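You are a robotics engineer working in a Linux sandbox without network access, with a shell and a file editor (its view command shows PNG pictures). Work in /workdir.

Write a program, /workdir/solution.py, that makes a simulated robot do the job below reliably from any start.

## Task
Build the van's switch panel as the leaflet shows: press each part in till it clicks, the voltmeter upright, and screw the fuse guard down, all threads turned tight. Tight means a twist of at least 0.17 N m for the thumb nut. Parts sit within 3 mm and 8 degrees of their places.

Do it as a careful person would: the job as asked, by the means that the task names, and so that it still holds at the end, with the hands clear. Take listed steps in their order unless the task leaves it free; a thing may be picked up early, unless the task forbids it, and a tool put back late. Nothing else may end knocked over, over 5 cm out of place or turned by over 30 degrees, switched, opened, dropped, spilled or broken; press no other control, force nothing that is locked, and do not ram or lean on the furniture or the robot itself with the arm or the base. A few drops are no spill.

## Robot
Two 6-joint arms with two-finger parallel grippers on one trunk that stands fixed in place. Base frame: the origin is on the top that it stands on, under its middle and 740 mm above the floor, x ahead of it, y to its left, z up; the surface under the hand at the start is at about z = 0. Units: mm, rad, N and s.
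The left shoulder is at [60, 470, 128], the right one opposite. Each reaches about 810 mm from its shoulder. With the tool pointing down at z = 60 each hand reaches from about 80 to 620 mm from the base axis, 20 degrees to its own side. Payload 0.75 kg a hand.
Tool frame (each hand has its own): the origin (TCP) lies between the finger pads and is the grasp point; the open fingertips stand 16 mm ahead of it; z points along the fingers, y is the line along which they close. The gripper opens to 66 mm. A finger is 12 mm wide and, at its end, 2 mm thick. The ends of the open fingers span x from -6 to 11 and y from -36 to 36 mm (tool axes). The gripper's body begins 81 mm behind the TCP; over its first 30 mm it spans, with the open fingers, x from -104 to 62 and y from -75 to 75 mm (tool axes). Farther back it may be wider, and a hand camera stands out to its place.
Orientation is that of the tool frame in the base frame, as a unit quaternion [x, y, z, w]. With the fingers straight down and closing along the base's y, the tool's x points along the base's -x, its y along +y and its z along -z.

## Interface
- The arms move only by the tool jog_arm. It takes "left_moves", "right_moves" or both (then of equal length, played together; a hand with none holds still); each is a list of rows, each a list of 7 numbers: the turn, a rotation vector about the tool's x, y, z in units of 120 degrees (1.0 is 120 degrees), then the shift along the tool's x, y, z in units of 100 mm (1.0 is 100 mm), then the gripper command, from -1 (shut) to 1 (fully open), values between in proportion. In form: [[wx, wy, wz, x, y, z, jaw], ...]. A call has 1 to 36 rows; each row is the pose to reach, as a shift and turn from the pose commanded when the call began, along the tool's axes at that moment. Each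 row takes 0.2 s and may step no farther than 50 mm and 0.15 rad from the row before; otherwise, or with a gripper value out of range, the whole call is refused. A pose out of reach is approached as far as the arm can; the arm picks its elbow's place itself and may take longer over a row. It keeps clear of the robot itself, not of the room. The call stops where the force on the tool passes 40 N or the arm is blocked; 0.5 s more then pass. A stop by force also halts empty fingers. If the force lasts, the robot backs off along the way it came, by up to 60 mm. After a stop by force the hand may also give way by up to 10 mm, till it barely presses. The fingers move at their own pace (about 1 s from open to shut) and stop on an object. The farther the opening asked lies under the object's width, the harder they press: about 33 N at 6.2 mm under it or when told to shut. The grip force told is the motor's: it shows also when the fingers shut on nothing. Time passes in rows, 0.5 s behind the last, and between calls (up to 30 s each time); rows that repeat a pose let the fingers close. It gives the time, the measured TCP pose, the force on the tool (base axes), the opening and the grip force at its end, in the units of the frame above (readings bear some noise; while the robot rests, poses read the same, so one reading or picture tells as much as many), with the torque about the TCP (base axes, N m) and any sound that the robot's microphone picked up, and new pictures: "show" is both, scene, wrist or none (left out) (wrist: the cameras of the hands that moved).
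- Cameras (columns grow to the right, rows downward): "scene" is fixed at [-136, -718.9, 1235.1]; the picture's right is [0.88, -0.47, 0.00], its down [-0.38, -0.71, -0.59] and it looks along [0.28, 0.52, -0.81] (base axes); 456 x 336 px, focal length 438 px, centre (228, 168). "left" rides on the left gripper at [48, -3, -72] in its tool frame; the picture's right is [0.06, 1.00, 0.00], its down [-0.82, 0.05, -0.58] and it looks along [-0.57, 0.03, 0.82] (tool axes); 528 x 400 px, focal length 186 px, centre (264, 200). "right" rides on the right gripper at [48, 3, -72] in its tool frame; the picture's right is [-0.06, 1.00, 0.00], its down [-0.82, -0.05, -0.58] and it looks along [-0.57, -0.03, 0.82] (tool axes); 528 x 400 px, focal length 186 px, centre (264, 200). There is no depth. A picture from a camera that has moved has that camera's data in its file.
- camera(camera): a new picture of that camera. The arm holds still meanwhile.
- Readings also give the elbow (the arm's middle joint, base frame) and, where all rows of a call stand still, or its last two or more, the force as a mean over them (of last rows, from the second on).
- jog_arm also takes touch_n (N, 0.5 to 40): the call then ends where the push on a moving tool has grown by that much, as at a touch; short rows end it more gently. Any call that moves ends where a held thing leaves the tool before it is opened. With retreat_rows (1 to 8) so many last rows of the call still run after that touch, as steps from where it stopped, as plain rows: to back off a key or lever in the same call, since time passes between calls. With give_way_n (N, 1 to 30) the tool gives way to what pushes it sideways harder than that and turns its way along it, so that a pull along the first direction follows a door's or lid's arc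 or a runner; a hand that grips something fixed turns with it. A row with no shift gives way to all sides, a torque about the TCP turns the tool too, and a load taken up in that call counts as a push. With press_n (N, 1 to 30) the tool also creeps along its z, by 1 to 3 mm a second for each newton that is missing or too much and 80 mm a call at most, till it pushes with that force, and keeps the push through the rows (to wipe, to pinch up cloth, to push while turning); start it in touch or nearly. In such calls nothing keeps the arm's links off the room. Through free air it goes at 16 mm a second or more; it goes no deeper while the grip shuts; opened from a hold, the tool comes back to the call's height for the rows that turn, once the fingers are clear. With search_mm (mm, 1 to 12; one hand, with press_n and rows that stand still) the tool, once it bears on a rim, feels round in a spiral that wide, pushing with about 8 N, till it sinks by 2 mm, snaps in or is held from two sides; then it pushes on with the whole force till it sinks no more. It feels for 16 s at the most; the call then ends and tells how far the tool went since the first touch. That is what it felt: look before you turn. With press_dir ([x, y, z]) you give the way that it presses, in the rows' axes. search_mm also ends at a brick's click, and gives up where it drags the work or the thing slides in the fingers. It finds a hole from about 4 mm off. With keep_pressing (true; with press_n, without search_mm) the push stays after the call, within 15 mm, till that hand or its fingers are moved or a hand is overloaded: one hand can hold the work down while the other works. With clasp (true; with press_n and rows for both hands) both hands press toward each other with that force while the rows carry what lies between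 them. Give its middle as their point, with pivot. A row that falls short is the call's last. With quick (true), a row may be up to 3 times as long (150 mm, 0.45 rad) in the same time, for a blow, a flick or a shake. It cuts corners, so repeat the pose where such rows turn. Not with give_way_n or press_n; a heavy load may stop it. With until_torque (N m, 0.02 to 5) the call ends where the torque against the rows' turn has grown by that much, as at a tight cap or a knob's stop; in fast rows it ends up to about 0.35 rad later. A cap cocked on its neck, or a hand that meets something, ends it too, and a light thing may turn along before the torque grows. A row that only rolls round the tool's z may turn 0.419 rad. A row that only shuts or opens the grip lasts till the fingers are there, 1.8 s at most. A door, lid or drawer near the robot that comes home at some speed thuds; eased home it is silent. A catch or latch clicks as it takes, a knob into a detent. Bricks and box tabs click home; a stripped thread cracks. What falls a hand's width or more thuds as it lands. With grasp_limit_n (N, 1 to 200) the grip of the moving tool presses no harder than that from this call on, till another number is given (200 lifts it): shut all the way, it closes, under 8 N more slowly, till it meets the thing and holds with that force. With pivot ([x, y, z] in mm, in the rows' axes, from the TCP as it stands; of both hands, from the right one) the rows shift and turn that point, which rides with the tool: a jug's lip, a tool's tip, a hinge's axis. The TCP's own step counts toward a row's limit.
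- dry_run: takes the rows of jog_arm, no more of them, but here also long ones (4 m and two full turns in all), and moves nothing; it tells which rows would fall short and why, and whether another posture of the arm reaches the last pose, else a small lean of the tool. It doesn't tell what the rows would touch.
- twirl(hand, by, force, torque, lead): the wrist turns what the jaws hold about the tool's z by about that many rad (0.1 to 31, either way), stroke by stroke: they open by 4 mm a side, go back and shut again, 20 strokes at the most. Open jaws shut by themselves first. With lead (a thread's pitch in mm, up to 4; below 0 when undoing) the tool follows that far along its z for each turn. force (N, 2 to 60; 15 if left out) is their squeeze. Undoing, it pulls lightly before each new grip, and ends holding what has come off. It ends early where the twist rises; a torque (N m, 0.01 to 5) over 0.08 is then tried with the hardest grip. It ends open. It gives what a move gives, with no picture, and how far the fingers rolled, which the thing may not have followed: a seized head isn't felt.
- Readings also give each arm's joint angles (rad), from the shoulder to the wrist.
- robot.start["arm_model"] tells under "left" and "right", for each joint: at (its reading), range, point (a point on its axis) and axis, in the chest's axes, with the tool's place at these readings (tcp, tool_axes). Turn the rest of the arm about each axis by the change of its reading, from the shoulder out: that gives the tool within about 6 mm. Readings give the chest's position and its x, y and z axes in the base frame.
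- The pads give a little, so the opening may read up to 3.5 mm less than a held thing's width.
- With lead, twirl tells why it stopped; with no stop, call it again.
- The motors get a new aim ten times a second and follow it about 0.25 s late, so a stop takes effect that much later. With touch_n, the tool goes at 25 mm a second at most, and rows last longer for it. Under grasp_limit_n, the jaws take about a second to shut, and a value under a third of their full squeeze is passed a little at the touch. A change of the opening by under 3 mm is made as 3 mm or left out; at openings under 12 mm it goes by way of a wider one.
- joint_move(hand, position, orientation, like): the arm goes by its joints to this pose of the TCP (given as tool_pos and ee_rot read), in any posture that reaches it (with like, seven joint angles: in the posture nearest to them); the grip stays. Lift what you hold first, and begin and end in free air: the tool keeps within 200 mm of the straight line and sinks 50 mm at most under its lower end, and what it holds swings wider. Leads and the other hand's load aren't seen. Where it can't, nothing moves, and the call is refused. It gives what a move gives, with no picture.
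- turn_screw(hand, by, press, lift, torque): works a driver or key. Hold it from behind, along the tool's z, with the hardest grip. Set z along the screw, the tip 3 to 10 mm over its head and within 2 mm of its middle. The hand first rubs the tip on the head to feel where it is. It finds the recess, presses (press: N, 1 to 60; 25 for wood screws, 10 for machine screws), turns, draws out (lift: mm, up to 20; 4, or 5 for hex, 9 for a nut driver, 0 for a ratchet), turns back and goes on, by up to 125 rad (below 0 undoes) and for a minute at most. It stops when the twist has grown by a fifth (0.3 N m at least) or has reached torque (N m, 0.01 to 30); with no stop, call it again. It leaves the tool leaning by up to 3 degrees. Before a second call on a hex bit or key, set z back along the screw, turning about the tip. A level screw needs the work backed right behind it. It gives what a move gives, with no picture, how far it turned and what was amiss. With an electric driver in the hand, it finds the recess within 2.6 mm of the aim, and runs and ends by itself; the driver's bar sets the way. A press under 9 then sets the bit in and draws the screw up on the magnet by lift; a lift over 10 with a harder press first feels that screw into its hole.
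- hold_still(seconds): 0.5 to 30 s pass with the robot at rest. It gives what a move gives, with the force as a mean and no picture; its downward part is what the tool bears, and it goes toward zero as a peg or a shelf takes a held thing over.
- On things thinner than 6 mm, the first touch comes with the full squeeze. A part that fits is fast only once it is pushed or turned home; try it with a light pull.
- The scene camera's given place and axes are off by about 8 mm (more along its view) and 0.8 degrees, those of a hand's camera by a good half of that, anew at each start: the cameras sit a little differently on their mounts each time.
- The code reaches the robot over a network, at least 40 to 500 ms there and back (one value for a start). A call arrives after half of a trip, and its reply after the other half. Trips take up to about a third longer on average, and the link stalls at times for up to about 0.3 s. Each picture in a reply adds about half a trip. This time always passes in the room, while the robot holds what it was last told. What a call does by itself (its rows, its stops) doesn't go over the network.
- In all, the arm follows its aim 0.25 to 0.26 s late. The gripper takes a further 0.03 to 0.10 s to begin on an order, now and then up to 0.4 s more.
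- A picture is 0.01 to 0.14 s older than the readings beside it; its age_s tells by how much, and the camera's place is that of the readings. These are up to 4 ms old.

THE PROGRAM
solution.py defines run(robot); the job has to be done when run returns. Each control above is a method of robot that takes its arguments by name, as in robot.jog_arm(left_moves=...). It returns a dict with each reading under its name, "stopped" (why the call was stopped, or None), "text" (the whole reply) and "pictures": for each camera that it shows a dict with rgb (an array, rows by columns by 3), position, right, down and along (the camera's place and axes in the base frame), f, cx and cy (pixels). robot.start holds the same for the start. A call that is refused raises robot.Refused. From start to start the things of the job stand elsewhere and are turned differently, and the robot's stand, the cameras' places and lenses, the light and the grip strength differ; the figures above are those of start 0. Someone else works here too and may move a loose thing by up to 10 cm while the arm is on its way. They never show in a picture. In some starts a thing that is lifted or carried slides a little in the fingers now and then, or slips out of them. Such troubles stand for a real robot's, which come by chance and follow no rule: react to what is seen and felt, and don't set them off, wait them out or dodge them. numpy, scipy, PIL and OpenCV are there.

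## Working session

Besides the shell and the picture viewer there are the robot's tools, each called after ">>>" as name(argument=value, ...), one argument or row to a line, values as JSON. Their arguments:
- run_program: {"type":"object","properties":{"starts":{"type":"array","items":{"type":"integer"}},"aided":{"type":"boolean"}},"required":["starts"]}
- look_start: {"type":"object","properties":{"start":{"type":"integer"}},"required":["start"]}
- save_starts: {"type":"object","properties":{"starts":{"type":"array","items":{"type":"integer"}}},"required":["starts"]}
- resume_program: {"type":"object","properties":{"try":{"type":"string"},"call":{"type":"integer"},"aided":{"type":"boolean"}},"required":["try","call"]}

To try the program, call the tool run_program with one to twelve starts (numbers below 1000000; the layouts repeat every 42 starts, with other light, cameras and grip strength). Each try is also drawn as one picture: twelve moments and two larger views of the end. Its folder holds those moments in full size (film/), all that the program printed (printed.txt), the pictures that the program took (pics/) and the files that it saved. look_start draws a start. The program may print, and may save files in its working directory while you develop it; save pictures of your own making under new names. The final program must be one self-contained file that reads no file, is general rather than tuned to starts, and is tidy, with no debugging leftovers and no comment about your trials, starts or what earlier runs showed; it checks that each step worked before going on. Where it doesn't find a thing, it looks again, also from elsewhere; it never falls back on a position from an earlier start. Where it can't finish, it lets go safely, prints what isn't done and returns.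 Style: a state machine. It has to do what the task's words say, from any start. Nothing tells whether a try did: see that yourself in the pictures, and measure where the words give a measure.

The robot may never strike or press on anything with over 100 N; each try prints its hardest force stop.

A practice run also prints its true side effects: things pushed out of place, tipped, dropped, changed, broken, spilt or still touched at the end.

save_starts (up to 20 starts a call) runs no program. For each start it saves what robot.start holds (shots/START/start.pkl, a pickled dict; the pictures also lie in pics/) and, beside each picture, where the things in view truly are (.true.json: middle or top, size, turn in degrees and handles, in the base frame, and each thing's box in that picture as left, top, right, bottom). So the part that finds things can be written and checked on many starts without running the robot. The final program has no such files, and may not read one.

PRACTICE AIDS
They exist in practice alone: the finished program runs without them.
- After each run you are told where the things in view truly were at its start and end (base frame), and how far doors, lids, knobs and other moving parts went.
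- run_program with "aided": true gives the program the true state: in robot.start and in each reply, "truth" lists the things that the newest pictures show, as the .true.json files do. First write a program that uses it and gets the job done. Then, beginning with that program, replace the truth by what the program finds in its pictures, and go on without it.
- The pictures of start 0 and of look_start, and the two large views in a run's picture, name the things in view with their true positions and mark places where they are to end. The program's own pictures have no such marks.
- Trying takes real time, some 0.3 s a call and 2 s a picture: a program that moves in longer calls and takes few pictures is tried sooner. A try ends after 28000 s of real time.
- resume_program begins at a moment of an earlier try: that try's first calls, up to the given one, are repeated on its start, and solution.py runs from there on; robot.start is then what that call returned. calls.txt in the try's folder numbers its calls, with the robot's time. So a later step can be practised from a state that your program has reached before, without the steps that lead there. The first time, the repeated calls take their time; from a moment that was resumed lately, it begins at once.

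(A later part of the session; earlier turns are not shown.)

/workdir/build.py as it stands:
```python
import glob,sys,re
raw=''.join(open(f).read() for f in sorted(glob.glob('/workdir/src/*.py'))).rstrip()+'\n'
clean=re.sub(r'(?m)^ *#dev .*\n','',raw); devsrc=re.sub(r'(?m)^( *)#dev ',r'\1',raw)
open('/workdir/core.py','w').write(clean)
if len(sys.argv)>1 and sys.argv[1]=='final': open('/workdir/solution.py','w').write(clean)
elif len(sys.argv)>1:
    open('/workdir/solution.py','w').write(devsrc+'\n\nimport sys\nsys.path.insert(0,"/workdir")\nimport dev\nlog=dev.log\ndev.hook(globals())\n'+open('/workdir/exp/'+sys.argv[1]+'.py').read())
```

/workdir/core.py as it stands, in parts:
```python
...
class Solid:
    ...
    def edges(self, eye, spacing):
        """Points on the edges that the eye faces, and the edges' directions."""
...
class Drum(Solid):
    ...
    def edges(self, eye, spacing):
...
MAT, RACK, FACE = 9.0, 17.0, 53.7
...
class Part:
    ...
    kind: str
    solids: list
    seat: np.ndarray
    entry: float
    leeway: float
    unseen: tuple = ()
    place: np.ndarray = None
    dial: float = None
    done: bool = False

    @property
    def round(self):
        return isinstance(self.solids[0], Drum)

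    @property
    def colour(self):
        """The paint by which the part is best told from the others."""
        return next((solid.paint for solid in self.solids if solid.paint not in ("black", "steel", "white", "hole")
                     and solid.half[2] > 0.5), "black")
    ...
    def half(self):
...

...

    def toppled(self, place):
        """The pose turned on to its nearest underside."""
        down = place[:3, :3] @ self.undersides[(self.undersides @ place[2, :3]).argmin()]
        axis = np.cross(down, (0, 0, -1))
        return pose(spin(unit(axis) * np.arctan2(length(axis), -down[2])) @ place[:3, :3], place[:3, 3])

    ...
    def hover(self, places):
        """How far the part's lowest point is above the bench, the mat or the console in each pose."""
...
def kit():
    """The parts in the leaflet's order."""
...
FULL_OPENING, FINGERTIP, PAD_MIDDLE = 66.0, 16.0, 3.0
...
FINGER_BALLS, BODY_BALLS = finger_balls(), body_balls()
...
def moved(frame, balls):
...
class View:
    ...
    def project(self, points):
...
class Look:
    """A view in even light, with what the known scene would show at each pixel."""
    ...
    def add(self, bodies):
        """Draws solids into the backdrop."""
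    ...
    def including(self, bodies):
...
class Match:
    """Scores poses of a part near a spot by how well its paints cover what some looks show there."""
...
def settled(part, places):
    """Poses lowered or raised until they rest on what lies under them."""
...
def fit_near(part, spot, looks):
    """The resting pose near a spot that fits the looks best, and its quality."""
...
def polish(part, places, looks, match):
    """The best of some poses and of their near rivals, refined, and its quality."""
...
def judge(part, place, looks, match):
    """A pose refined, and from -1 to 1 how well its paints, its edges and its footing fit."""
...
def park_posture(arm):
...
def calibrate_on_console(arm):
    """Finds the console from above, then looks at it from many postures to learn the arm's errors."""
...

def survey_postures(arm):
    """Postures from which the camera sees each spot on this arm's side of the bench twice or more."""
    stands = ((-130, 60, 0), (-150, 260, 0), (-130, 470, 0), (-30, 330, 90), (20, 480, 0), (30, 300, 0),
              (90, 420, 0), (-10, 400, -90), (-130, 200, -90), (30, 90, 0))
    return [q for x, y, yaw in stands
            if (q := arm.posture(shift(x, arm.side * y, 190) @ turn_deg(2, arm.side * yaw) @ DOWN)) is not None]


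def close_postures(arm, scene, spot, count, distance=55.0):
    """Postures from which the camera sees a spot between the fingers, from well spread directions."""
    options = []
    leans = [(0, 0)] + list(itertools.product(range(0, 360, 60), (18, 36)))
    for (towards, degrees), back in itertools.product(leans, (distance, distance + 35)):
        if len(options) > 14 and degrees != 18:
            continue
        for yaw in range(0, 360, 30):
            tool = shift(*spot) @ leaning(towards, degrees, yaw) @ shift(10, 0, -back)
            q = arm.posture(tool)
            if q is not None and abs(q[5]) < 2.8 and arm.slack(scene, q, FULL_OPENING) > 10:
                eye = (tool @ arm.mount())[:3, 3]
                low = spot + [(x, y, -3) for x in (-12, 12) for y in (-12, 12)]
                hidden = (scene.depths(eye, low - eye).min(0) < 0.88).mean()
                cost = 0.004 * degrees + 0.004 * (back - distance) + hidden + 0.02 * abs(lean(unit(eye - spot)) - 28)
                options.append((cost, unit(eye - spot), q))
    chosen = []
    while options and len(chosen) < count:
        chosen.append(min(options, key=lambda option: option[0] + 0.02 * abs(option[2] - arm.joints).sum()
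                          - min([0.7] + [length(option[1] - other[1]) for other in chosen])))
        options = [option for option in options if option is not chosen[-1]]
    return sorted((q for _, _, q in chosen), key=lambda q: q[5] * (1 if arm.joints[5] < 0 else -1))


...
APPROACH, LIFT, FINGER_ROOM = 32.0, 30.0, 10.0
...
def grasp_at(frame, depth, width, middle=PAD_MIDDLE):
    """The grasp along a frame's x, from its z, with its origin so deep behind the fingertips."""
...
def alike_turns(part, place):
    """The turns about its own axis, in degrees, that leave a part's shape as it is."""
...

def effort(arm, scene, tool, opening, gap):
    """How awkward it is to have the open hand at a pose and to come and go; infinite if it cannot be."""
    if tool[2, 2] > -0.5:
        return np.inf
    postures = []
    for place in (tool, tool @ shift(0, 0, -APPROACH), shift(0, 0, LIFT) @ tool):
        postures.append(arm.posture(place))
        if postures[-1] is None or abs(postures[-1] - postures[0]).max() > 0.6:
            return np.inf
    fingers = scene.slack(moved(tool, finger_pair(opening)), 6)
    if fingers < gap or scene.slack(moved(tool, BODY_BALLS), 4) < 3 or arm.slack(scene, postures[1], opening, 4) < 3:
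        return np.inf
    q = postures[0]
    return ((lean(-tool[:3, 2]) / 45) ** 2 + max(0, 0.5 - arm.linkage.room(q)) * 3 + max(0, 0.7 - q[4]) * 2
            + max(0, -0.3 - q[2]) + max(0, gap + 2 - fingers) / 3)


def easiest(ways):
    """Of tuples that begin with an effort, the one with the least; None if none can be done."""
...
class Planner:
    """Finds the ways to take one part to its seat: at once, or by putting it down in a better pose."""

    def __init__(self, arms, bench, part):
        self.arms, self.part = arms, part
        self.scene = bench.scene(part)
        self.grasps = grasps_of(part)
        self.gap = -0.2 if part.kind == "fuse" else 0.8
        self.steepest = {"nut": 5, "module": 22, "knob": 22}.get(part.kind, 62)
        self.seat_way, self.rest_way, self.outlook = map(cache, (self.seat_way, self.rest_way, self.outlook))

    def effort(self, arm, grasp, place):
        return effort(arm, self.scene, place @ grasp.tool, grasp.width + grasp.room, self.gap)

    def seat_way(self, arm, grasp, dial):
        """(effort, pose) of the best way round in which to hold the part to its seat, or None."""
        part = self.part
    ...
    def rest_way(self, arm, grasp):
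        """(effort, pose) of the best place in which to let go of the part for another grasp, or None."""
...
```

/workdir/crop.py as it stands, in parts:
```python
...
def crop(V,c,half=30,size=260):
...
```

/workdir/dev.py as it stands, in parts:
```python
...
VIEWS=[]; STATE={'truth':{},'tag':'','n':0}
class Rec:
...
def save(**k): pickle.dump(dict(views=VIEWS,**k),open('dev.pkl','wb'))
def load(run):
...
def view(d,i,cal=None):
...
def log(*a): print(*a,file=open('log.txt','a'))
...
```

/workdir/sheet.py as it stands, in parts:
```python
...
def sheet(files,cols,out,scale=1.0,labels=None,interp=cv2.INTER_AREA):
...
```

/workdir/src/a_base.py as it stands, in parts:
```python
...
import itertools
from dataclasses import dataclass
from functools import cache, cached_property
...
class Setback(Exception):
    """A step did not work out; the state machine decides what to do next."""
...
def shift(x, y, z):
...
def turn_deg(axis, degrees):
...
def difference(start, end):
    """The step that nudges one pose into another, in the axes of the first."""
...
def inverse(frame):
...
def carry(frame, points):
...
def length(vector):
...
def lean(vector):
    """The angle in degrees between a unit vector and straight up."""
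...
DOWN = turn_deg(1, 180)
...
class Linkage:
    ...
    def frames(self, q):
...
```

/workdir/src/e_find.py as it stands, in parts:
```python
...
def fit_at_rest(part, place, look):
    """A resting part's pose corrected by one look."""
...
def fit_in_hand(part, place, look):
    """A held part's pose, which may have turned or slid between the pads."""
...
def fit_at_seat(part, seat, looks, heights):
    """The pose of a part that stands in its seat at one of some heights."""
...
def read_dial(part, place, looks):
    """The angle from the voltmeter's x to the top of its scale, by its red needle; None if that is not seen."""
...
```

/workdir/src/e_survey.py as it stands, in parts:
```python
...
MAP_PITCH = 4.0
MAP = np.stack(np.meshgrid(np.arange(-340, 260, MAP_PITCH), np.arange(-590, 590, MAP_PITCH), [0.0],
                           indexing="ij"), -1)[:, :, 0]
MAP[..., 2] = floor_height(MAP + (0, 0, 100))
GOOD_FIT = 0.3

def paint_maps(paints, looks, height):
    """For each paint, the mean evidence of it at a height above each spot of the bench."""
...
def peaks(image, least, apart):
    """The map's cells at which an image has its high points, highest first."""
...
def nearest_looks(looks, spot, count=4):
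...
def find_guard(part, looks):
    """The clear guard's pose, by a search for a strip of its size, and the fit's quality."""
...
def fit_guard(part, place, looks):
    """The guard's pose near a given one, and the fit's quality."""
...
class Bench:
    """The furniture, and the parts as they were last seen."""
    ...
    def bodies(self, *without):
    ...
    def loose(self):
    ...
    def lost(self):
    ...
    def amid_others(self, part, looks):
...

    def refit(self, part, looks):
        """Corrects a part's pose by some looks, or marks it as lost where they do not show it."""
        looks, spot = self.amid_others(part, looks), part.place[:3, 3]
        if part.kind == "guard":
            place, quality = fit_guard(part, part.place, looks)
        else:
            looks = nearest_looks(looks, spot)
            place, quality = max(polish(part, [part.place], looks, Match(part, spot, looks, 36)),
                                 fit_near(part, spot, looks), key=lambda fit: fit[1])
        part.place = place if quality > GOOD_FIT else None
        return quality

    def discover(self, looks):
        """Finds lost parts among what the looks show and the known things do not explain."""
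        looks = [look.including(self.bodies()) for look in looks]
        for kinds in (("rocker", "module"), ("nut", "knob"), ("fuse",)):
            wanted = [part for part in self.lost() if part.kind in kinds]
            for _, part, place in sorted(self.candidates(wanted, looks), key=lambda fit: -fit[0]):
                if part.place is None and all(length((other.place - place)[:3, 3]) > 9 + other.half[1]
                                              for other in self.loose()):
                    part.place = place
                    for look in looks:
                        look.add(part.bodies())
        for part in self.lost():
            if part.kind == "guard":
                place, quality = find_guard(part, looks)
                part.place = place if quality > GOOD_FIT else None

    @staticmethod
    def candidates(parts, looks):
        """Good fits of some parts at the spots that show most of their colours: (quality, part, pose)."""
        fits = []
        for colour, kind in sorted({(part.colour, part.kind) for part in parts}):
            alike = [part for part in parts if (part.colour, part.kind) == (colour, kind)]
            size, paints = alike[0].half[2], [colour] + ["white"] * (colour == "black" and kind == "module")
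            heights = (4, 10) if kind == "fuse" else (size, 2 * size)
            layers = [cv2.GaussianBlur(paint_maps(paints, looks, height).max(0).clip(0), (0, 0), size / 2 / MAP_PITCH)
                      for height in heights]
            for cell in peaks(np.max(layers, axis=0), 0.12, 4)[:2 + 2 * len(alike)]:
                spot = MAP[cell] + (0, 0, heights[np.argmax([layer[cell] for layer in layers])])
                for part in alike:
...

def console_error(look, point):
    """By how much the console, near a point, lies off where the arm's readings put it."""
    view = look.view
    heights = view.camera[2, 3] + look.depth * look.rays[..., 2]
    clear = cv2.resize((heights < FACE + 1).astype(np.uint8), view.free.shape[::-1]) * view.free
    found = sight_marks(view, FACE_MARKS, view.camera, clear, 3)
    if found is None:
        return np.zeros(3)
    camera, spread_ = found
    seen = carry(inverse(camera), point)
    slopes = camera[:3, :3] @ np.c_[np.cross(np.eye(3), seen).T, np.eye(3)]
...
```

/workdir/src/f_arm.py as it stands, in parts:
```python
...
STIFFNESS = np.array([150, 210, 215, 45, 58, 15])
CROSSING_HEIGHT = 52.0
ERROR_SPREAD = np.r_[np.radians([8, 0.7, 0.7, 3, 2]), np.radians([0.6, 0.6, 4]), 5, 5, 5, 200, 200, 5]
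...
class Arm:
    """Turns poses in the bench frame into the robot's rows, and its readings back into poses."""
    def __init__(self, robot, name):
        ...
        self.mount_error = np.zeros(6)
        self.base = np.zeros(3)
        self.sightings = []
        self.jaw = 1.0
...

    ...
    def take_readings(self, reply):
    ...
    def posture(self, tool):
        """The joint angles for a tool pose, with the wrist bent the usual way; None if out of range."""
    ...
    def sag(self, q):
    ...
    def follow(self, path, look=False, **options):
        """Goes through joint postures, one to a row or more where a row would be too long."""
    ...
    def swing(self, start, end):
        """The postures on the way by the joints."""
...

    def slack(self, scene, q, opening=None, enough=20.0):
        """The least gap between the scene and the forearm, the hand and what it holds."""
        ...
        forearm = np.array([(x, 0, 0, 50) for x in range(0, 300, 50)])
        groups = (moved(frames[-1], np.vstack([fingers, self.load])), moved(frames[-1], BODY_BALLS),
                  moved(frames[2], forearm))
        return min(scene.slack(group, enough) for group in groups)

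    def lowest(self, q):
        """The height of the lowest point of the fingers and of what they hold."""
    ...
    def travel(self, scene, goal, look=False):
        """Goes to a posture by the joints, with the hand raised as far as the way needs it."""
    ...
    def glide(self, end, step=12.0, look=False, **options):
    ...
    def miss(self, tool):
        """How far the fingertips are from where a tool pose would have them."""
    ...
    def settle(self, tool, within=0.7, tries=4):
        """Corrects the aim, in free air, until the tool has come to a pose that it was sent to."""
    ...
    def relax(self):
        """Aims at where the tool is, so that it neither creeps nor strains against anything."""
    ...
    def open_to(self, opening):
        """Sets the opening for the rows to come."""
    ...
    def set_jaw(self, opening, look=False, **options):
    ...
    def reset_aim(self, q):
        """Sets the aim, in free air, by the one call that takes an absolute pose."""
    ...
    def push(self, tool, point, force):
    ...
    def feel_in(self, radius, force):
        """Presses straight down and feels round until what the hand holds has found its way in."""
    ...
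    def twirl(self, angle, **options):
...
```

```bash
cd /workdir; cat > src/j_job.py <<'E'
# ----------------------------------------------------------------------------------------------
# The job
# ----------------------------------------------------------------------------------------------

HOVER = 6.0
SETBACKS_PER_PART, MOVES_PER_PART, SETBACKS_IN_ALL = 9, 10, 60
DIAL_TOLERANCE = 4.0
TIGHT = 0.25


class Job:
    """The state machine: each state is a method that does one step and gives the next state."""

    def __init__(self, robot):
        self.robot = robot
        self.arms = [Arm(robot, name) for name in ("left", "right")]
        self.arm = self.arms[0]
        self.bench = None
        self.part = None
        self.grasp = None
        self.seat = None
        self.setbacks, self.moves, self.surveys = Counter(), Counter(), Counter()

    def run(self, state):
        while state is not None:
            #dev dev.state(self, state)
            try:
                state = state()
            except (Setback, self.robot.Refused) as trouble:
                print(f"{self.part.name if self.part else 'getting ready'}: {trouble}")
                #dev log('SETBACK', trouble)
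                self.setbacks[self.part] += 1
                state = self.recover if self.setbacks.total() < SETBACKS_IN_ALL else self.report

    # -- helpers

    def park(self, arm):
        if np.abs(arm.joints - park_posture(arm)).max() > 0.1:
            arm.travel(self.bench.scene(), park_posture(arm))

    def use(self, arm):
        """Makes an arm the working one, with the other out of its way."""
        if arm is not self.arm:
            self.park(self.arm)
        self.arm = arm

    def look(self):
        return Look(self.arm.look(), self.bench.scene(self.part))

    def move_to(self, tool):
        q = self.arm.posture(tool)
        if q is None:
            raise Setback(f"the {self.arm.name} arm does not reach there")
        self.arm.travel(self.bench.scene(), q)

    def hold(self, grasp):
        """Notes how the part is held, or with None that the hand is empty."""
        self.grasp = grasp
        self.arm.load = np.zeros((0, 4)) if grasp is None else moved(inverse(grasp.tool), self.part.balls)

    def held_place(self):
        return self.arm.tool @ inverse(self.grasp.tool)

    def holding(self):
        return self.grasp is not None and self.arm.opening > 3

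    def check_grip(self):
        """Looks at how the part now lies in the hand; gives the look."""
        part, look = self.part, self.look()
        if not self.holding():
            raise Setback("it has left the fingers")
        place, quality = fit_in_hand(part, self.held_place(), look)
        #dev dev.fit('hand', part, place, look, quality, difference(self.held_place(), place), self.arm.opening)
        square = self.grasp.square and abs(self.arm.opening - self.grasp.width) < 2.5
        if quality > GOOD_FIT:
            self.hold(replace(self.grasp, tool=inverse(place) @ look.view.tool, square=square))
        else:
            self.hold(replace(self.grasp, square=False))
        if part.name == "voltmeter":
            part.dial = read_dial(part, self.held_place(), [look])
            #dev log('dial', part.dial)
        return look

    def back_off(self, way):
        """Moves the hand straight by a shift in the bench frame, and sets its aim right."""
        self.arm.glide(shift(*way) @ self.arm.tool, 6)
        self.arm.reset_aim(self.arm.joints - self.arm.sag(self.arm.joints))

    def let_go(self):
        """Opens the fingers without a jolt and draws them back."""
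        arm = self.arm
        arm.relax()
        self.part.place = self.held_place()
        arm.set_jaw(max(arm.opening, self.grasp.width) + self.grasp.room)
        self.hold(None)
        self.back_off(-APPROACH * arm.tool[:3, 2])

    # -- getting ready

    def calibrate(self):
        for arm in self.arms:
            arm.reset_aim(park_posture(arm))
        for arm in self.arms:
            self.arm = arm
            calibrate_on_console(arm)
            arm.follow(arm.swing(arm.joints, park_posture(arm)))
            #dev log(arm.name, len(arm.sightings), np.degrees(arm.offsets), np.degrees(arm.mount_error[:3]), arm.mount_error[3:], arm.base)
        self.bench = Bench(np.mean([arm.base for arm in self.arms], axis=0))
        return self.survey

    def survey(self):
        """Looks over the bench: all of it at first, later until the part in turn is found."""
        bench, part, looks = self.bench, self.part, []
        for arm in sorted(self.arms, key=lambda arm: arm is not self.arm):
            self.use(arm)
            arm.set_jaw(FULL_OPENING)
            postures = survey_postures(arm, self.surveys[part])
            looks += bench.looks([arm.travel(bench.scene(), q, look=True) for q in postures])
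            if part is not None:
                bench.review(looks)
                bench.discover(looks, GOOD_FIT if self.surveys[part] == 0 else FAINT_FIT)
                if part.place is not None:
                    break
        if part is None:
            bench.discover(looks, GOOD_FIT)
        #dev dev.parts(bench)
        self.surveys[part] += 1
        return self.choose

    def choose(self):
        """Takes the next part in the leaflet's order."""
        self.part = part = next((part for part in self.bench.parts if not part.done), None)
        if part is None or self.setbacks[part] >= SETBACKS_PER_PART or self.moves[part] >= MOVES_PER_PART:
            return self.finish
        if part.place is None:
            return self.survey if self.surveys[part] < 5 else self.finish
        return self.locate

    def locate(self):
        """Looks at the part from close by, and at what lies around it."""
        bench, part, spot = self.bench, self.part, self.part.place[:3, 3]
        for arm in sorted(self.arms, key=lambda arm: -arm.side * spot[1] - 60 * (arm is self.arm)):
            postures = close_postures(arm, bench.scene(part), part)
            if len(postures) > 1:
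                break
        self.use(arm)
        arm.set_jaw(FULL_OPENING)
        looks = bench.looks([arm.travel(bench.scene(), q, look=True) for q in postures])
        bench.review(looks, part)
        bench.confirm(part, looks)
        if part.place is None:
            bench.discover(looks, GOOD_FIT)
            raise Setback("it is not where it was seen")
        if part.name == "voltmeter":
            part.dial = read_dial(part, part.place, bench.amid_others(part, looks))
            #dev log('dial', part.dial)
        return self.inspect if part.started and self.setbacks[part] % 3 < 2 else self.pick

    # -- handling a part

    def pick(self):
        part = self.part
        way = Planner(self.arms, self.bench, part).pick(0.7 * self.setbacks[part])
        if way is None:
            raise Setback("there is no way to grip it")
        _, arm, grasp, part.place, part.dial = way
        #dev log('plan', round(way[0], 1), arm.name, 'tilt', round(grasp.tilt), 'lean', round(lean(-(part.place @ grasp.tool)[:3, 2])), grasp.square, grasp.room)
        self.use(arm)
        arm.set_jaw(grasp.width + grasp.room)
        self.move_to(part.place @ grasp.tool @ shift(0, 0, -APPROACH))
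        look = self.look()
        place, quality = fit_at_rest(part, part.place, look)
        #dev dev.fit('pre', part, place, look, quality, place[:3, 3] - part.place[:3, 3])
        if quality < GOOD_FIT:
            raise Setback("it does not lie as it did")
        part.place, tool = place, place @ grasp.tool
        arm.glide(tool @ shift(0, 0, -APPROACH + 6))
        arm.settle(tool @ shift(0, 0, -APPROACH + 6))
        arm.glide(tool, 6)
        if arm.miss(tool) < 3:
            arm.settle(tool, 1.0, 1)
        #dev log('at grasp', round(arm.miss(tool), 1), (arm.tool - tool)[:3, 3], arm.force)
        if arm.miss(tool) > 3:
            raise Setback("the fingers met something on their way")
        arm.set_jaw(0)
        #dev log('closed', arm.opening, grasp.width, (arm.tool - tool)[:3, 3])
        if not 0.66 * grasp.width < arm.opening < grasp.width + 3:
            arm.set_jaw(grasp.width + grasp.room)
            raise Setback("the fingers did not close on it")
        self.hold(grasp)
        part.place = None
        self.moves[part] += 1
        arm.glide(shift(0, 0, LIFT) @ tool, 6)
        return self.decide

    def decide(self):
        """With the part in the hand: to its seat, or down again for a better grasp."""
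        part, arm = self.part, self.arm
        self.check_grip()
        planner = Planner(self.arms, self.bench, part, held=True)
        to_seat = None
        if (part.name != "voltmeter" or part.dial is not None) and self.setbacks[part] % 3 < 2:
            to_seat = planner.seat_way(arm, self.grasp, part.dial)
        way = to_seat if to_seat and to_seat[0] < 5 else easiest(filter(None, [to_seat, planner.rest_way(arm, self.grasp)]))
        #dev log('decide', way and round(way[0], 1), way and way[1][:3, 3], way and lean(-(way[1] @ self.grasp.tool)[:3, 2]))
        if way is None:
            raise Setback("there is no place for it")
        self.seat = way[1]
        return self.insert if way is to_seat else self.put_down

    def put_down(self):
        arm, tool = self.arm, self.seat @ self.grasp.tool
        self.move_to(shift(0, 0, 20) @ tool)
        self.check_grip()
        tool = shift(0, 0, 0.3 - self.part.hover(tool @ inverse(self.grasp.tool)) + self.part.hover(self.seat)) @ tool
        arm.settle(shift(0, 0, 20) @ self.seat @ self.grasp.tool, 2, 0)
        arm.glide(tool, 4)
        #dev log('put', (arm.tool - tool)[:3, 3], arm.force)
        self.let_go()
        self.part.place = settled(self.part, self.part.toppled(self.part.place))
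        return self.choose

    def insert(self):
        """Holds the part over its seat, looks at both, and feels it in."""
        part, arm, seat = self.part, self.arm, self.seat
        self.move_to(shift(0, 0, part.entry + HOVER + 8) @ seat @ self.grasp.tool)
        arm.glide(shift(0, 0, part.entry + HOVER) @ seat @ self.grasp.tool, 4)
        before = self.grasp
        look = self.check_grip()
        if not self.grasp.square or length(difference(before.tool, self.grasp.tool)[:3]) > 0.1:
            raise Setback("it has shifted in the fingers")
        if part.name == "voltmeter" and part.dial is not None:
            seat = part.seat @ turn_deg(2, -part.dial)
        error = console_error(look.including(part.bodies(self.held_place())), seat[:3, 3])
        #dev log('console', error)
        seat = shift(*error) @ seat
        tool = shift(0, 0, part.entry + 2) @ seat @ self.grasp.tool
        arm.glide(tool, 4)
        arm.settle(tool)
        #dev log('start', (self.held_place() - seat)[:3, 3])
        arm.sounds = []
        arm.feel_in(4, 10)
        #dev dev.reply(arm, (self.held_place() - seat)[:3, 3])
        self.check_grip()
        place = shift(*-error) @ self.held_place()
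        #dev log('in', difference(seat, self.held_place()), lean(place[:3, 2]))
        if part.kind == "nut":
            return self.screw
        if not part.stands_in_seat(place):
            raise Setback("it did not find its way in")
        self.let_go()
        return self.inspect

    def inspect(self):
        """Looks at a part that stands in its seat."""
        part, look = self.part, self.look()
        part.place, quality = fit_at_seat(part, part.seat, [look], np.arange(0, part.entry - 1, 4))
        #dev dev.fit('seat', part, part.place, look, quality, difference(part.seat, part.place))
        if quality < GOOD_FIT or not part.started:
            raise Setback("it does not stand in its seat")
        if part.name == "voltmeter":
            part.dial = read_dial(part, part.place, [look])
            #dev log('dial', part.dial)
        if part.kind == "guard":
            part.done, part.place = True, part.seat
            return self.choose
        return self.press

    def press(self):
        """Pushes the part home with the closed fingertips, ever harder until it clicks."""
        part, scene = self.part, self.bench.scene(self.part)
        tools = [part.seat @ turn_deg(2, angle) @ grasp_at(shift(0, 0, part.half[2]), 0, 0).tool
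                 for angle in alike_turns(part, part.seat)]
        way = easiest((effort(arm, scene, tool, 0, 0) + length(difference(arm.tool, tool)[:3]) / 4 + (arm is not self.arm), arm, tool)
                      for arm in self.arms for tool in tools)
        if way is None:
            raise Setback("no hand reaches it to press it")
        _, arm, home = way
        self.use(arm)
        height = (part.place - part.seat)[2, 3] + 3
        arm.open_to(0)
        self.move_to(shift(0, 0, height + 14) @ home)
        arm.set_jaw(0)
        arm.glide(shift(0, 0, height) @ home, 5)
        arm.settle(shift(0, 0, height) @ home)
        force = 0.0
        while force < 52 and arm.force[2] < 35 and height > -2:
            arm.push(shift(0, 0, max(height - 3, 0)) @ home, arm.tips, force)
            before, height = height, (arm.tool - home)[2, 3]
            #dev log('push', force, (arm.tool - home)[:3, 3], arm.force, arm.sounds)
            if arm.sounds and height < 1.5 and before - height < 0.5:
                break
            force += 5 if before - height < 1.5 else 1
        arm.relax()
        self.back_off((0, 0, APPROACH))
        if abs(height) > 1.5:
            raise Setback("it did not go home")
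        arm.set_jaw(FULL_OPENING)
        look = self.look()
        place, quality = fit_at_seat(part, part.seat, [look], [0])
        #dev dev.fit('home', part, place, look, quality, difference(part.seat, place))
        #dev if part.name == 'voltmeter': log('dial', read_dial(part, place, [look]))
        part.done, part.place = True, part.seat
        return self.choose

    def screw(self):
        arm, part = self.arm, self.part
        for _ in range(4):
            arm.twirl(31, force=15, torque=TIGHT, lead=1.0)
            #dev dev.reply(arm, (self.held_place() - part.seat)[:3, 3]); log(arm.reply['text'][:600])
            #dev self.look()
            if "tight" in arm.reply["text"] or "twist" in str(arm.reply["stopped"]):
                break
        self.let_go()
        part.done, part.place = True, part.seat
        return self.choose

    # -- trouble and the end

    def recover(self):
        """Gets the hand clear, with the part if it still holds it."""
        arm = self.arm
        if self.bench is None:
            return self.calibrate if self.setbacks[None] < 3 else self.report
        if not self.holding():
            self.hold(None)
        arm.relax()
        if arm.lowest(arm.joints) < FACE + 30:
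            self.back_off((0, 0, LIFT) if self.holding() else -APPROACH * arm.tool[:3, 2])
        if self.holding() and self.setbacks[self.part] < SETBACKS_PER_PART + 2:
            return self.decide
        return self.choose

    def finish(self):
        for arm in self.arms:
            self.park(arm)
        return self.report

    def report(self):
        left = [part.name for part in (self.bench.parts if self.bench else kit()) if not part.done]
        print("Not done: " + ", ".join(left) if left else "The panel is built.")


def run(robot):
    job = Job(robot)
    job.run(job.calibrate)
E
python3 - <<'E'
def sub(path,old,new,count=1):
    s=open(path).read(); assert old in s,(path,old); open(path,'w').write(s.replace(old,new,count))
sub('/workdir/src/a_base.py','from dataclasses import dataclass','from collections import Counter\nfrom dataclasses import dataclass, field, replace')
p='/workdir/src/b_kit.py'
sub(p,'''    done: bool = False
''','''    done: bool = False
    decoys: list = field(default_factory=list)
''')
sub(p,'''    def toppled(self, place):''','''    def stands_in_seat(self, place):
        offset = (place - self.seat)[:3, 3]
        return length(offset[:2]) < 3 and lean(place[:3, 2]) < 12 and offset[2] < self.entry - 2

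    @property
    def started(self):
        return self.place is not None and self.stands_in_seat(self.place)

    def toppled(self, place):''')
p='/workdir/src/f_arm.py'
sub(p,'self.base = np.zeros(3)','self.base = np.array([-CONSOLE_AHEAD, 0, 0])')
sub(p,'CROSSING_HEIGHT = 52.0','CONSOLE_AHEAD, CROSSING_HEIGHT = 340.0, 52.0')
p='/workdir/src/h_plan.py'
sub(p,'def effort(arm, scene, tool, opening, gap):','def effort(arm, scene, tool, opening, gap, margin=4.0):')
sub(p,'''    if fingers < gap or scene.slack(moved(tool, BODY_BALLS), 4) < 3 or arm.slack(scene, postures[1], opening, 4) < 3:''',
'''    if fingers < gap or scene.slack(moved(tool, BODY_BALLS), 5) < margin or arm.slack(scene, postures[1], opening, 5, False) < margin:''')
sub(p,'def __init__(self, arms, bench, part):','def __init__(self, arms, bench, part, held=False):')
sub(p,'''        self.gap = -0.2 if part.kind == "fuse" else 0.8
        self.steepest = {"nut": 5, "module": 22, "knob": 22}.get(part.kind, 62)
''','''        self.gap = -0.2 if part.kind == "fuse" else 0.8
        self.held = held
        self.steepest = {"nut": 4, "module": 22, "knob": 22}.get(part.kind, 62) + 3 * held
''')
sub(p,'''    def effort(self, arm, grasp, place):
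        return effort(arm, self.scene, place @ grasp.tool, grasp.width + grasp.room, self.gap)
''','''    def effort(self, arm, grasp, place):
        """The grasp that the hand has in fact is allowed closer to things than the planned ones."""
        gap, margin = (self.gap - 1.5, 0.5) if self.held and grasp not in self.grasps else (self.gap, 4.0)
        return effort(arm, self.scene, place @ grasp.tool, grasp.width + grasp.room, gap, margin)
''')
p='/workdir/src/f_arm.py'
sub(p,'''    def slack(self, scene, q, opening=None, enough=20.0):''','''    def slack(self, scene, q, opening=None, enough=20.0, laden=True):''')
sub(p,'''        groups = (moved(frames[-1], np.vstack([fingers, self.load])), moved(frames[-1], BODY_BALLS),
                  moved(frames[2], forearm))''','''        groups = (moved(frames[-1], np.vstack([fingers, self.load]) if laden else fingers),
                  moved(frames[-1], BODY_BALLS), moved(frames[2], forearm))''')

p='/workdir/src/g_look.py'
sub(p,'''def survey_postures(arm):
    """Postures from which the camera sees each spot on this arm's side of the bench twice or more."""
''','''def survey_postures(arm, round_):
    """Postures from which the camera sees each spot on this arm's side of the bench twice or more.

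    Each further round of them looks from other places.
    """
    varied = shift(35 * np.sin(2.1 * round_), 35 * np.sin(1.3 * round_), -25 * (round_ % 3)) @ turn_deg(2, 35 * np.sin(2 * round_))
''')
sub(p,'''            if (q := arm.posture(shift(x, arm.side * y, 190) @ turn_deg(2, arm.side * yaw) @ DOWN)) is not None]''',
'''            if (q := arm.posture(shift(x, arm.side * y, 190) @ varied @ turn_deg(2, arm.side * yaw) @ DOWN)) is not None]''')
sub(p,'''def close_postures(arm, scene, spot, count, distance=55.0):
    """Postures from which the camera sees a spot between the fingers, from well spread directions."""
    options = []
''','''def close_postures(arm, scene, part, count=3):
    """Postures from which the camera sees a part between the fingers, from well spread directions."""
    options, spot, distance = [], part.place[:3, 3], 95.0 if part.kind == "guard" else 55.0
''')
sub(p,'arm.slack(scene, q, FULL_OPENING) > 10','arm.slack(scene, q, FULL_OPENING, 12) > 10')

p='/workdir/src/e_survey.py'
sub(p,'GOOD_FIT = 0.3','FAINT_FIT, GOOD_FIT = 0.12, 0.3')
s=open(p).read()
a=s.index('    def refit(self'); b=s.index('def console_error')
s=s[:a]+'''    def refit(self, part, looks):
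        """A part's pose near where it was last seen, and the fit's quality."""
        looks, spot = self.amid_others(part, looks), part.place[:3, 3]
        if part.kind == "guard":
            return fit_guard(part, part.place, looks)
        looks = nearest_looks(looks, spot)
        fits = [polish(part, [part.place], looks, Match(part, spot, looks, 36)), fit_near(part, spot, looks)]
        if length((part.place - part.seat)[:2, 3]) < 15:
            fits.append(fit_at_seat(part, part.seat, looks, np.arange(0, part.entry, 4)))
        return max(fits, key=lambda fit: fit[1])

    def confirm(self, part, looks):
        """Corrects a part's pose by close looks; it is lost if they show nothing or another part there."""
        place, quality = self.refit(part, looks)
        #dev dev.fit('close', part, place, self.amid_others(part, looks), quality, place[:3, 3] - part.place[:3, 3], round(lean(place[:3, 2])))
        if quality < GOOD_FIT:
            part.decoys.append(part.place[:3, 3])
        part.place = place if quality > GOOD_FIT else None
        looks = self.amid_others(part, looks)
        for other in self.parts:
            if part.place is not None and not other.done and other.kind == part.kind != "nut" and other is not part:
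                if judge(other, place, looks, Match(other, place[:3, 3], looks, 36))[1] > quality + 0.04:
                    #dev log('it is the', other.name)
                    part.place, other.place = other.place, place
                    return self.confirm(other, looks)

    def review(self, looks, *besides):
        """Marks as lost the parts that are no longer where some looks should show them."""
        for part in self.loose():
            spot = part.place[:3, 3]
            near = [look for look in nearest_looks(self.amid_others(part, looks), spot)
                    if length(look.view.camera[:3, 3] - spot) < 280]
            if part not in besides and len(near) > 1 and part.kind != "guard":
                if Match(part, spot, near).quality(part.place) < 0.1:
                    place, quality = self.refit(part, looks)
                    #dev log('review', part.name, round(quality, 2), place[:3, 3] - spot)
                    part.place = place if quality > GOOD_FIT else None

    def discover(self, looks, least):
        """Finds lost parts among what the looks show and the known things do not explain."""
        looks = [look.including(self.bodies()) for look in looks]
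        for kinds in (("rocker", "module"), ("nut", "knob"), ("fuse",)):
            wanted = [part for part in self.lost() if part.kind in kinds]
            for quality, part, place in sorted(self.candidates(wanted, looks), key=lambda fit: -fit[0]):
                if quality > least and part.place is None and self.unclaimed(part, place[:3, 3]):
                    #dev log('found', part.name, round(quality, 2), place[:3, 3], round(lean(place[:3, 2])))
                    part.place = place
                    for look in looks:
                        look.add(part.bodies())
        for part in self.lost():
            if part.kind == "guard":
                place, quality = find_guard(part, looks)
                #dev log('found', part.name, round(quality, 2), place[:3, 3], round(lean(place[:3, 2])))
                part.place = place if quality > least else None

    def unclaimed(self, part, spot):
        """Whether a spot is neither another part's nor one where a close look did not show this part."""
        return (all(length(other.place[:3, 3] - spot) > 9 + other.half[1] for other in self.loose())
                and sum(length(decoy - spot) < 15 for decoy in part.decoys) < 2)

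    @staticmethod
    def candidates(parts, looks):
        """Fits of some parts at the spots that show most of their colours: (quality, part, pose)."""
        fits = []
        for colour, kind in sorted({(part.colour, part.kind) for part in parts}):
            alike = [part for part in parts if (part.colour, part.kind) == (colour, kind)]
            size, paints = alike[0].half[2], [colour] + ["white"] * (colour == "black" and kind == "module")
            heights = (4, 10) if kind == "fuse" else (size, 2 * size)
            layers = [cv2.GaussianBlur(paint_maps(paints, looks, height).max(0).clip(0), (0, 0), size / 2 / MAP_PITCH)
                      for height in heights]
            for cell in peaks(np.max(layers, axis=0), 0.12, 4)[:2 + 2 * len(alike)]:
                spot = MAP[cell] + (0, 0, heights[np.argmax([layer[cell] for layer in layers])])
                for part in alike:
                    place, quality = fit_near(part, spot, nearest_looks(looks, spot))
                    fits.append((quality, part, place))
        return fits


'''+s[b:]
open(p,'w').write(s)
E
cat >> dev.py <<'E'

# ---- job-level hooks
import io,sys
G={}
_hook=hook
def hook(g): G.update(g); G['_g']=g; _hook(g)
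class _P(pickle.Pickler):
    def persistent_id(s,o):
        if isinstance(o,Rec): return 'robot'
        if isinstance(o,type) and G['_g'].get(o.__name__) is o and o.__module__ not in('collections','builtins') and not o.__module__.startswith('scipy'): return 'class '+o.__name__
    def reducer_override(s,o):
        c=type(o)
        if G['_g'].get(c.__name__) is c and c.__module__!='collections' and not c.__module__.startswith('scipy'):
            v=dict(vars(o))
            if c.__name__=='Arm': v.pop('reply',None); v['sightings']=[]
            if c.__name__=='Part': v={k:x for k,x in v.items() if k not in('hull','undersides','balls')}
            return _new,(c,),v
        return NotImplemented
def _new(c): return object.__new__(c)
def state(job,st):
    n=st.__name__; STATE['tag']=(job.part.name if job.part else '')+' '+n
    log(f"== {n} [{job.part.name if job.part else ''}] call {STATE['n']} t {STATE.get('t')} cpu {time.process_time():.0f} view {len(VIEWS)}")
    os.makedirs('m',exist_ok=True)
    if not os.path.exists(f"m/{STATE['n']}.pkl"):
        with open(f"m/{STATE['n']}.pkl",'wb') as f: _P(f).dump(dict(job=job,state=n,truth=STATE['truth']))
    if STATE.get('stop') and STATE['stop'](job,n): raise SystemExit
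def unpickle(path,robot,g):
    class U(pickle.Unpickler):
        def persistent_load(s,p): return robot if p=='robot' else g[p[6:]]
    return U(open(glob.glob(path)[0],'rb')).load()
def resume(robot,run,call):
    g=G['_g']; d=unpickle(f'/workdir/runs/{run}*/m/{call}.pkl',robot,g); job=d['job']; STATE['n']=call; STATE['truth']=d['truth']
    for a in job.arms: a.take_readings(robot.start)
    fresh=g['Bench'](np.mean([a.base for a in job.arms],axis=0)); job.bench.fixed=fresh.fixed
    for p,f in zip(job.bench.parts,fresh.parts):
        for k,v in vars(f).items():
            if k not in('place','dial','done','decoys') or k not in vars(p): setattr(p,k,v)
    return job,getattr(job,d['state'])
NAMES={'rocker':'rocker module','fuse':'blade fuse','nut':'thumb nut','knob':'dimmer knob','guard':'fuse guard','voltmeter':'voltmeter','charger':'charging module','outlet':'outlet module'}
def truth(part,place):
    T=STATE['truth']
    if not T: return ''
    for t in T:
        if t['name'] in('switch console','switch kit board'): STATE['O']=np.array([340,t['centre'][1],0])
    if 'O' not in STATE: return ''
    T=[t for t in T if t['name']==NAMES.get(part.kind,NAMES.get(part.name))]
    if not T: return ''
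    t=min(T,key=lambda t:np.linalg.norm(t['centre']-STATE['O']-place[:3,3])); return f"truth {t['centre']-STATE['O']} yaw {t['yaw']} tilt {t['tilt']}"
def draw(part,P,look,size=150):
    from crop import crop
    import copy
    g=G['_g'] if G else vars(__import__('core')); carry=g['carry']
    V=copy.copy(look.view); V.rgb=look.rgb.clip(0,255); im,f=crop(V,P[:3,3],1.3*np.linalg.norm(part.half[1:] if part.round else part.half),size*(2 if part.kind=='guard' else 1)); im=(255*(im/255.)**.7).astype(np.uint8)
    eye=(g['inverse'](P)@V.camera)[:3,3]; pts=np.vstack([s.edges(eye,1.5 if part.kind!='guard' else 3)[0] for s in part.solids]); pts=pts[(1-g['first_hit'](part.solids,eye,pts-eye)[1])*np.linalg.norm(eye)<.5]
    for p in f(V.project(carry(P,pts))): cv2.circle(im,tuple(np.round(p*16).astype(int).clip(-1e6,1e6).astype(int)),7,(0,255,0) if 'red' in part.name or 'orange' in part.name else (0,0,255),-1,cv2.LINE_AA,4)
    return im
def fit(kind,part,place,looks,quality,*more):
    looks=looks if isinstance(looks,list) else [looks]; os.makedirs('f',exist_ok=True)
    for L in looks:
        try: cv2.imwrite(f'f/{L.view.id:03d}_{kind}_{quality:.2f}.png',draw(part,place,L))
        except Exception as e: pass
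    log(kind,f'v{looks[0].view.id if looks else None} q {quality:.2f}',place[:3,3].round(1),*more,truth(part,place))
def parts(bench): log('lost:',[p.name for p in bench.lost()])
def reply(arm,*more):
    r=arm.reply; log('reply',r['stopped'],{k:v for k,v in r.items() if not k.startswith(('left_','right_','chest','stopped')) and k not in('text','t','truth','pictures')},arm.force,arm.opening,*more)
E
cat > exp/full.py <<'E'
def run(robot):
    robot=dev.Rec(robot); job=Job(robot)
    try: job.run(job.calibrate)
    finally: dev.save()
E
cat > fs.py <<'E'
import cv2,glob,sys,os
from sheet import sheet
r=sorted(glob.glob('runs/'+sys.argv[1]+'*'))[0]; f=sorted(glob.glob(r+'/f/*.png'))
if len(sys.argv)>2: ids=eval(sys.argv[2]); f=[x for x in f if int(os.path.basename(x)[:3]) in ids]
sheet([cv2.resize(cv2.imread(x),(150,150),interpolation=cv2.INTER_AREA) for x in f],10,'view/a.png',1,[os.path.basename(x)[:-4] for x in f])
E
python3 build.py full; python3 -c "import ast;ast.parse(open('solution.py').read())"; python3 -m pyflakes core.py 2>/dev/null | head; head -c 600 runs/013_start2/calls.txt; grep -n "def crop" -A12 crop.py
```

```text
1 1.9 s joint_move
2 3.6 s joint_move
3 7.5 s jog_arm
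4 10.7 s jog_arm
5 14.8 s jog_arm
6 21.9 s jog_arm
7 26.8 s jog_arm
8 29.5 s jog_arm
9 34.8 s jog_arm
10 38.9 s jog_arm
11 43.4 s jog_arm
12 50.3 s jog_arm
13 54.5 s jog_arm
14 58.4 s jog_arm
15 61.8 s jog_arm
16 65.8 s jog_arm
17 72.9 s jog_arm
18 77.8 s jog_arm
19 80.5 s jog_arm
20 85.8 s jog_arm
21 89.9 s jog_arm
22 94.4 s jog_arm
23 101.0 s jog_arm
24 105.2 s jog_arm
25 109.5 s jog_arm
26 113.1 s jog_arm
27 117.2 s jog_arm
28 123.4 s jog_arm
29 129.9 s jog_arm
30 133.1 s jog_arm
31 136.0 s jog_arm
32 141.4 s jog_arm
33 145.1 s jog_arm
33:def crop(V,c,half=30,size=260):
4-    px=V.project(np.array(c,float)); dist=core.carry(core.inverse(V.camera),np.array(c,float))[2]; h=half*V.focal/dist
5-    s=size/(2*h); M=np.array([[s,0,size/2-s*(px[0]-.5)-.5],[0,s,size/2-s*(px[1]-.5)-.5]])
6-    return cv2.warpAffine(V.rgb.astype(np.uint8)[...,::-1].copy(),M,(size,size),flags=cv2.INTER_CUBIC),lambda p:(p-px)*s+size/2-.5
7-if __name__=='__main__':
8-    d=dev.load('010'); ims=[];lab=[]
9-    for i in list(range(40,67)):
10-        V=dev.view(d,i,d['cal'][d['views'][i]['arm']]); ims.append(crop(V,V.tag[1],30,200)[0]); lab.append(i)
11-    sheet(ims,6,'view/a.png',1,lab)
12-    ims=[];lab=[]
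13-    for i in list(range(67,85))+list(range(34,40)):
14-        V=dev.view(d,i,d['cal'][d['views'][i]['arm']]); ims.append(crop(V,V.tag[1],22 if i>60 else 35,200)[0]); lab.append(i)
15-    sheet(ims,6,'view/b.png',1,lab)
```

>>> run_program(
  starts=[2],
  aided=true,
)

```text
start 2: the program ran to its end; ended at 2455 s after 1005 calls; force stops 0; side effects: none; picture: runs/021_start2/film.png
truly, at the start (base frame, mm): fuse guard middle [405.0, -330.0, 18.0], turned -88.0 degrees; rocker module middle [206.0, -40.0, 21.0], turned 111.0 degrees; rocker module middle [195.0, 183.0, 20.0], turned -168.0 degrees; rocker module middle [303.0, 280.0, 21.0], turned -175.0 degrees; rocker module middle [255.0, 424.0, 17.0], turned 101.0 degrees; blade fuse middle [467.0, 233.0, 12.0], turned -54.0 degrees; blade fuse middle [395.0, 378.0, 12.0], turned 118.0 degrees; blade fuse middle [381.0, 278.0, 12.0], turned -102.0 degrees; blade fuse middle [400.0, 207.0, 12.0], turned -24.0 degrees; voltmeter middle [267.0, -303.0, 26.0], turned -16.0 degrees; charging module middle [333.0, -322.0, 26.0], turned 10.0 degrees; outlet module middle [193.0, -298.0, 26.0], turned 95.0 degrees; dimmer knob middle [238.0, -226.0, 17.0], turned 5.0 degrees; thumb nut middle [225.0, -166.0, 16.0], turned -131.0 degrees; thumb nut middle [198.0, -115.0, 16.0], turned -90.0 degrees; switch console middle [340.0, -20.0, 45.0], turned -90.0 degrees
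truly, at the end (base frame, mm): fuse guard middle [405.0, -330.0, 18.0], turned -88.0 degrees; rocker module middle [374.0, 87.0, 48.0], turned 90.0 degrees; rocker module middle [374.0, 48.0, 48.0], turned 91.0 degrees; rocker module middle [374.0, 9.0, 48.0], turned 90.0 degrees; rocker module middle [374.0, -30.0, 48.0], turned 90.0 degrees; blade fuse middle [230.0, -21.0, 12.0], turned -120.0 degrees; voltmeter middle [374.0, -99.0, 46.0], turned -82.0 degrees; charging module middle [373.0, -151.0, 46.0], turned 13.0 degrees; outlet module middle [299.0, -151.0, 46.0], turned -166.0 degrees; dimmer knob middle [300.0, -106.0, 64.0], turned -178.0 degrees; thumb nut middle [225.0, -166.0, 16.0], turned -131.0 degrees; thumb nut middle [198.0, -115.0, 16.0], turned -90.0 degrees; orange t-shirt middle [398.0, -757.0, 32.0], its own corners (two of the hem, then the upper outer ends) [[337.0, -761.0, 2.0], [390.0, -755.0, 1.0], [431.0, -858.0, 1.0], [347.0, -682.0, 1.0]], the middle of its top edge [481.0, -766.0, 3.0], 18% lying open
yellow rocker: it has shifted in the fingers
orange fuse: it has shifted in the fingers
orange fuse: the left arm finds no free way
orange fuse: the left arm finds no free way
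orange fuse: it does not stand in its seat
orange fuse: it has shifted in the fingers
orange fuse: there is no place for it
orange fuse: it does not stand in its seat
orange fuse: it does not stand in its seat
orange fuse: there is no place for it
red fuse: it did not find its way in
red fuse: it has shifted in the fingers
red fuse: the left arm finds no free way
red fuse: it has shifted in the fingers
Not done: red fuse, brown fuse, blue fuse, guard, left nut, right nut
```

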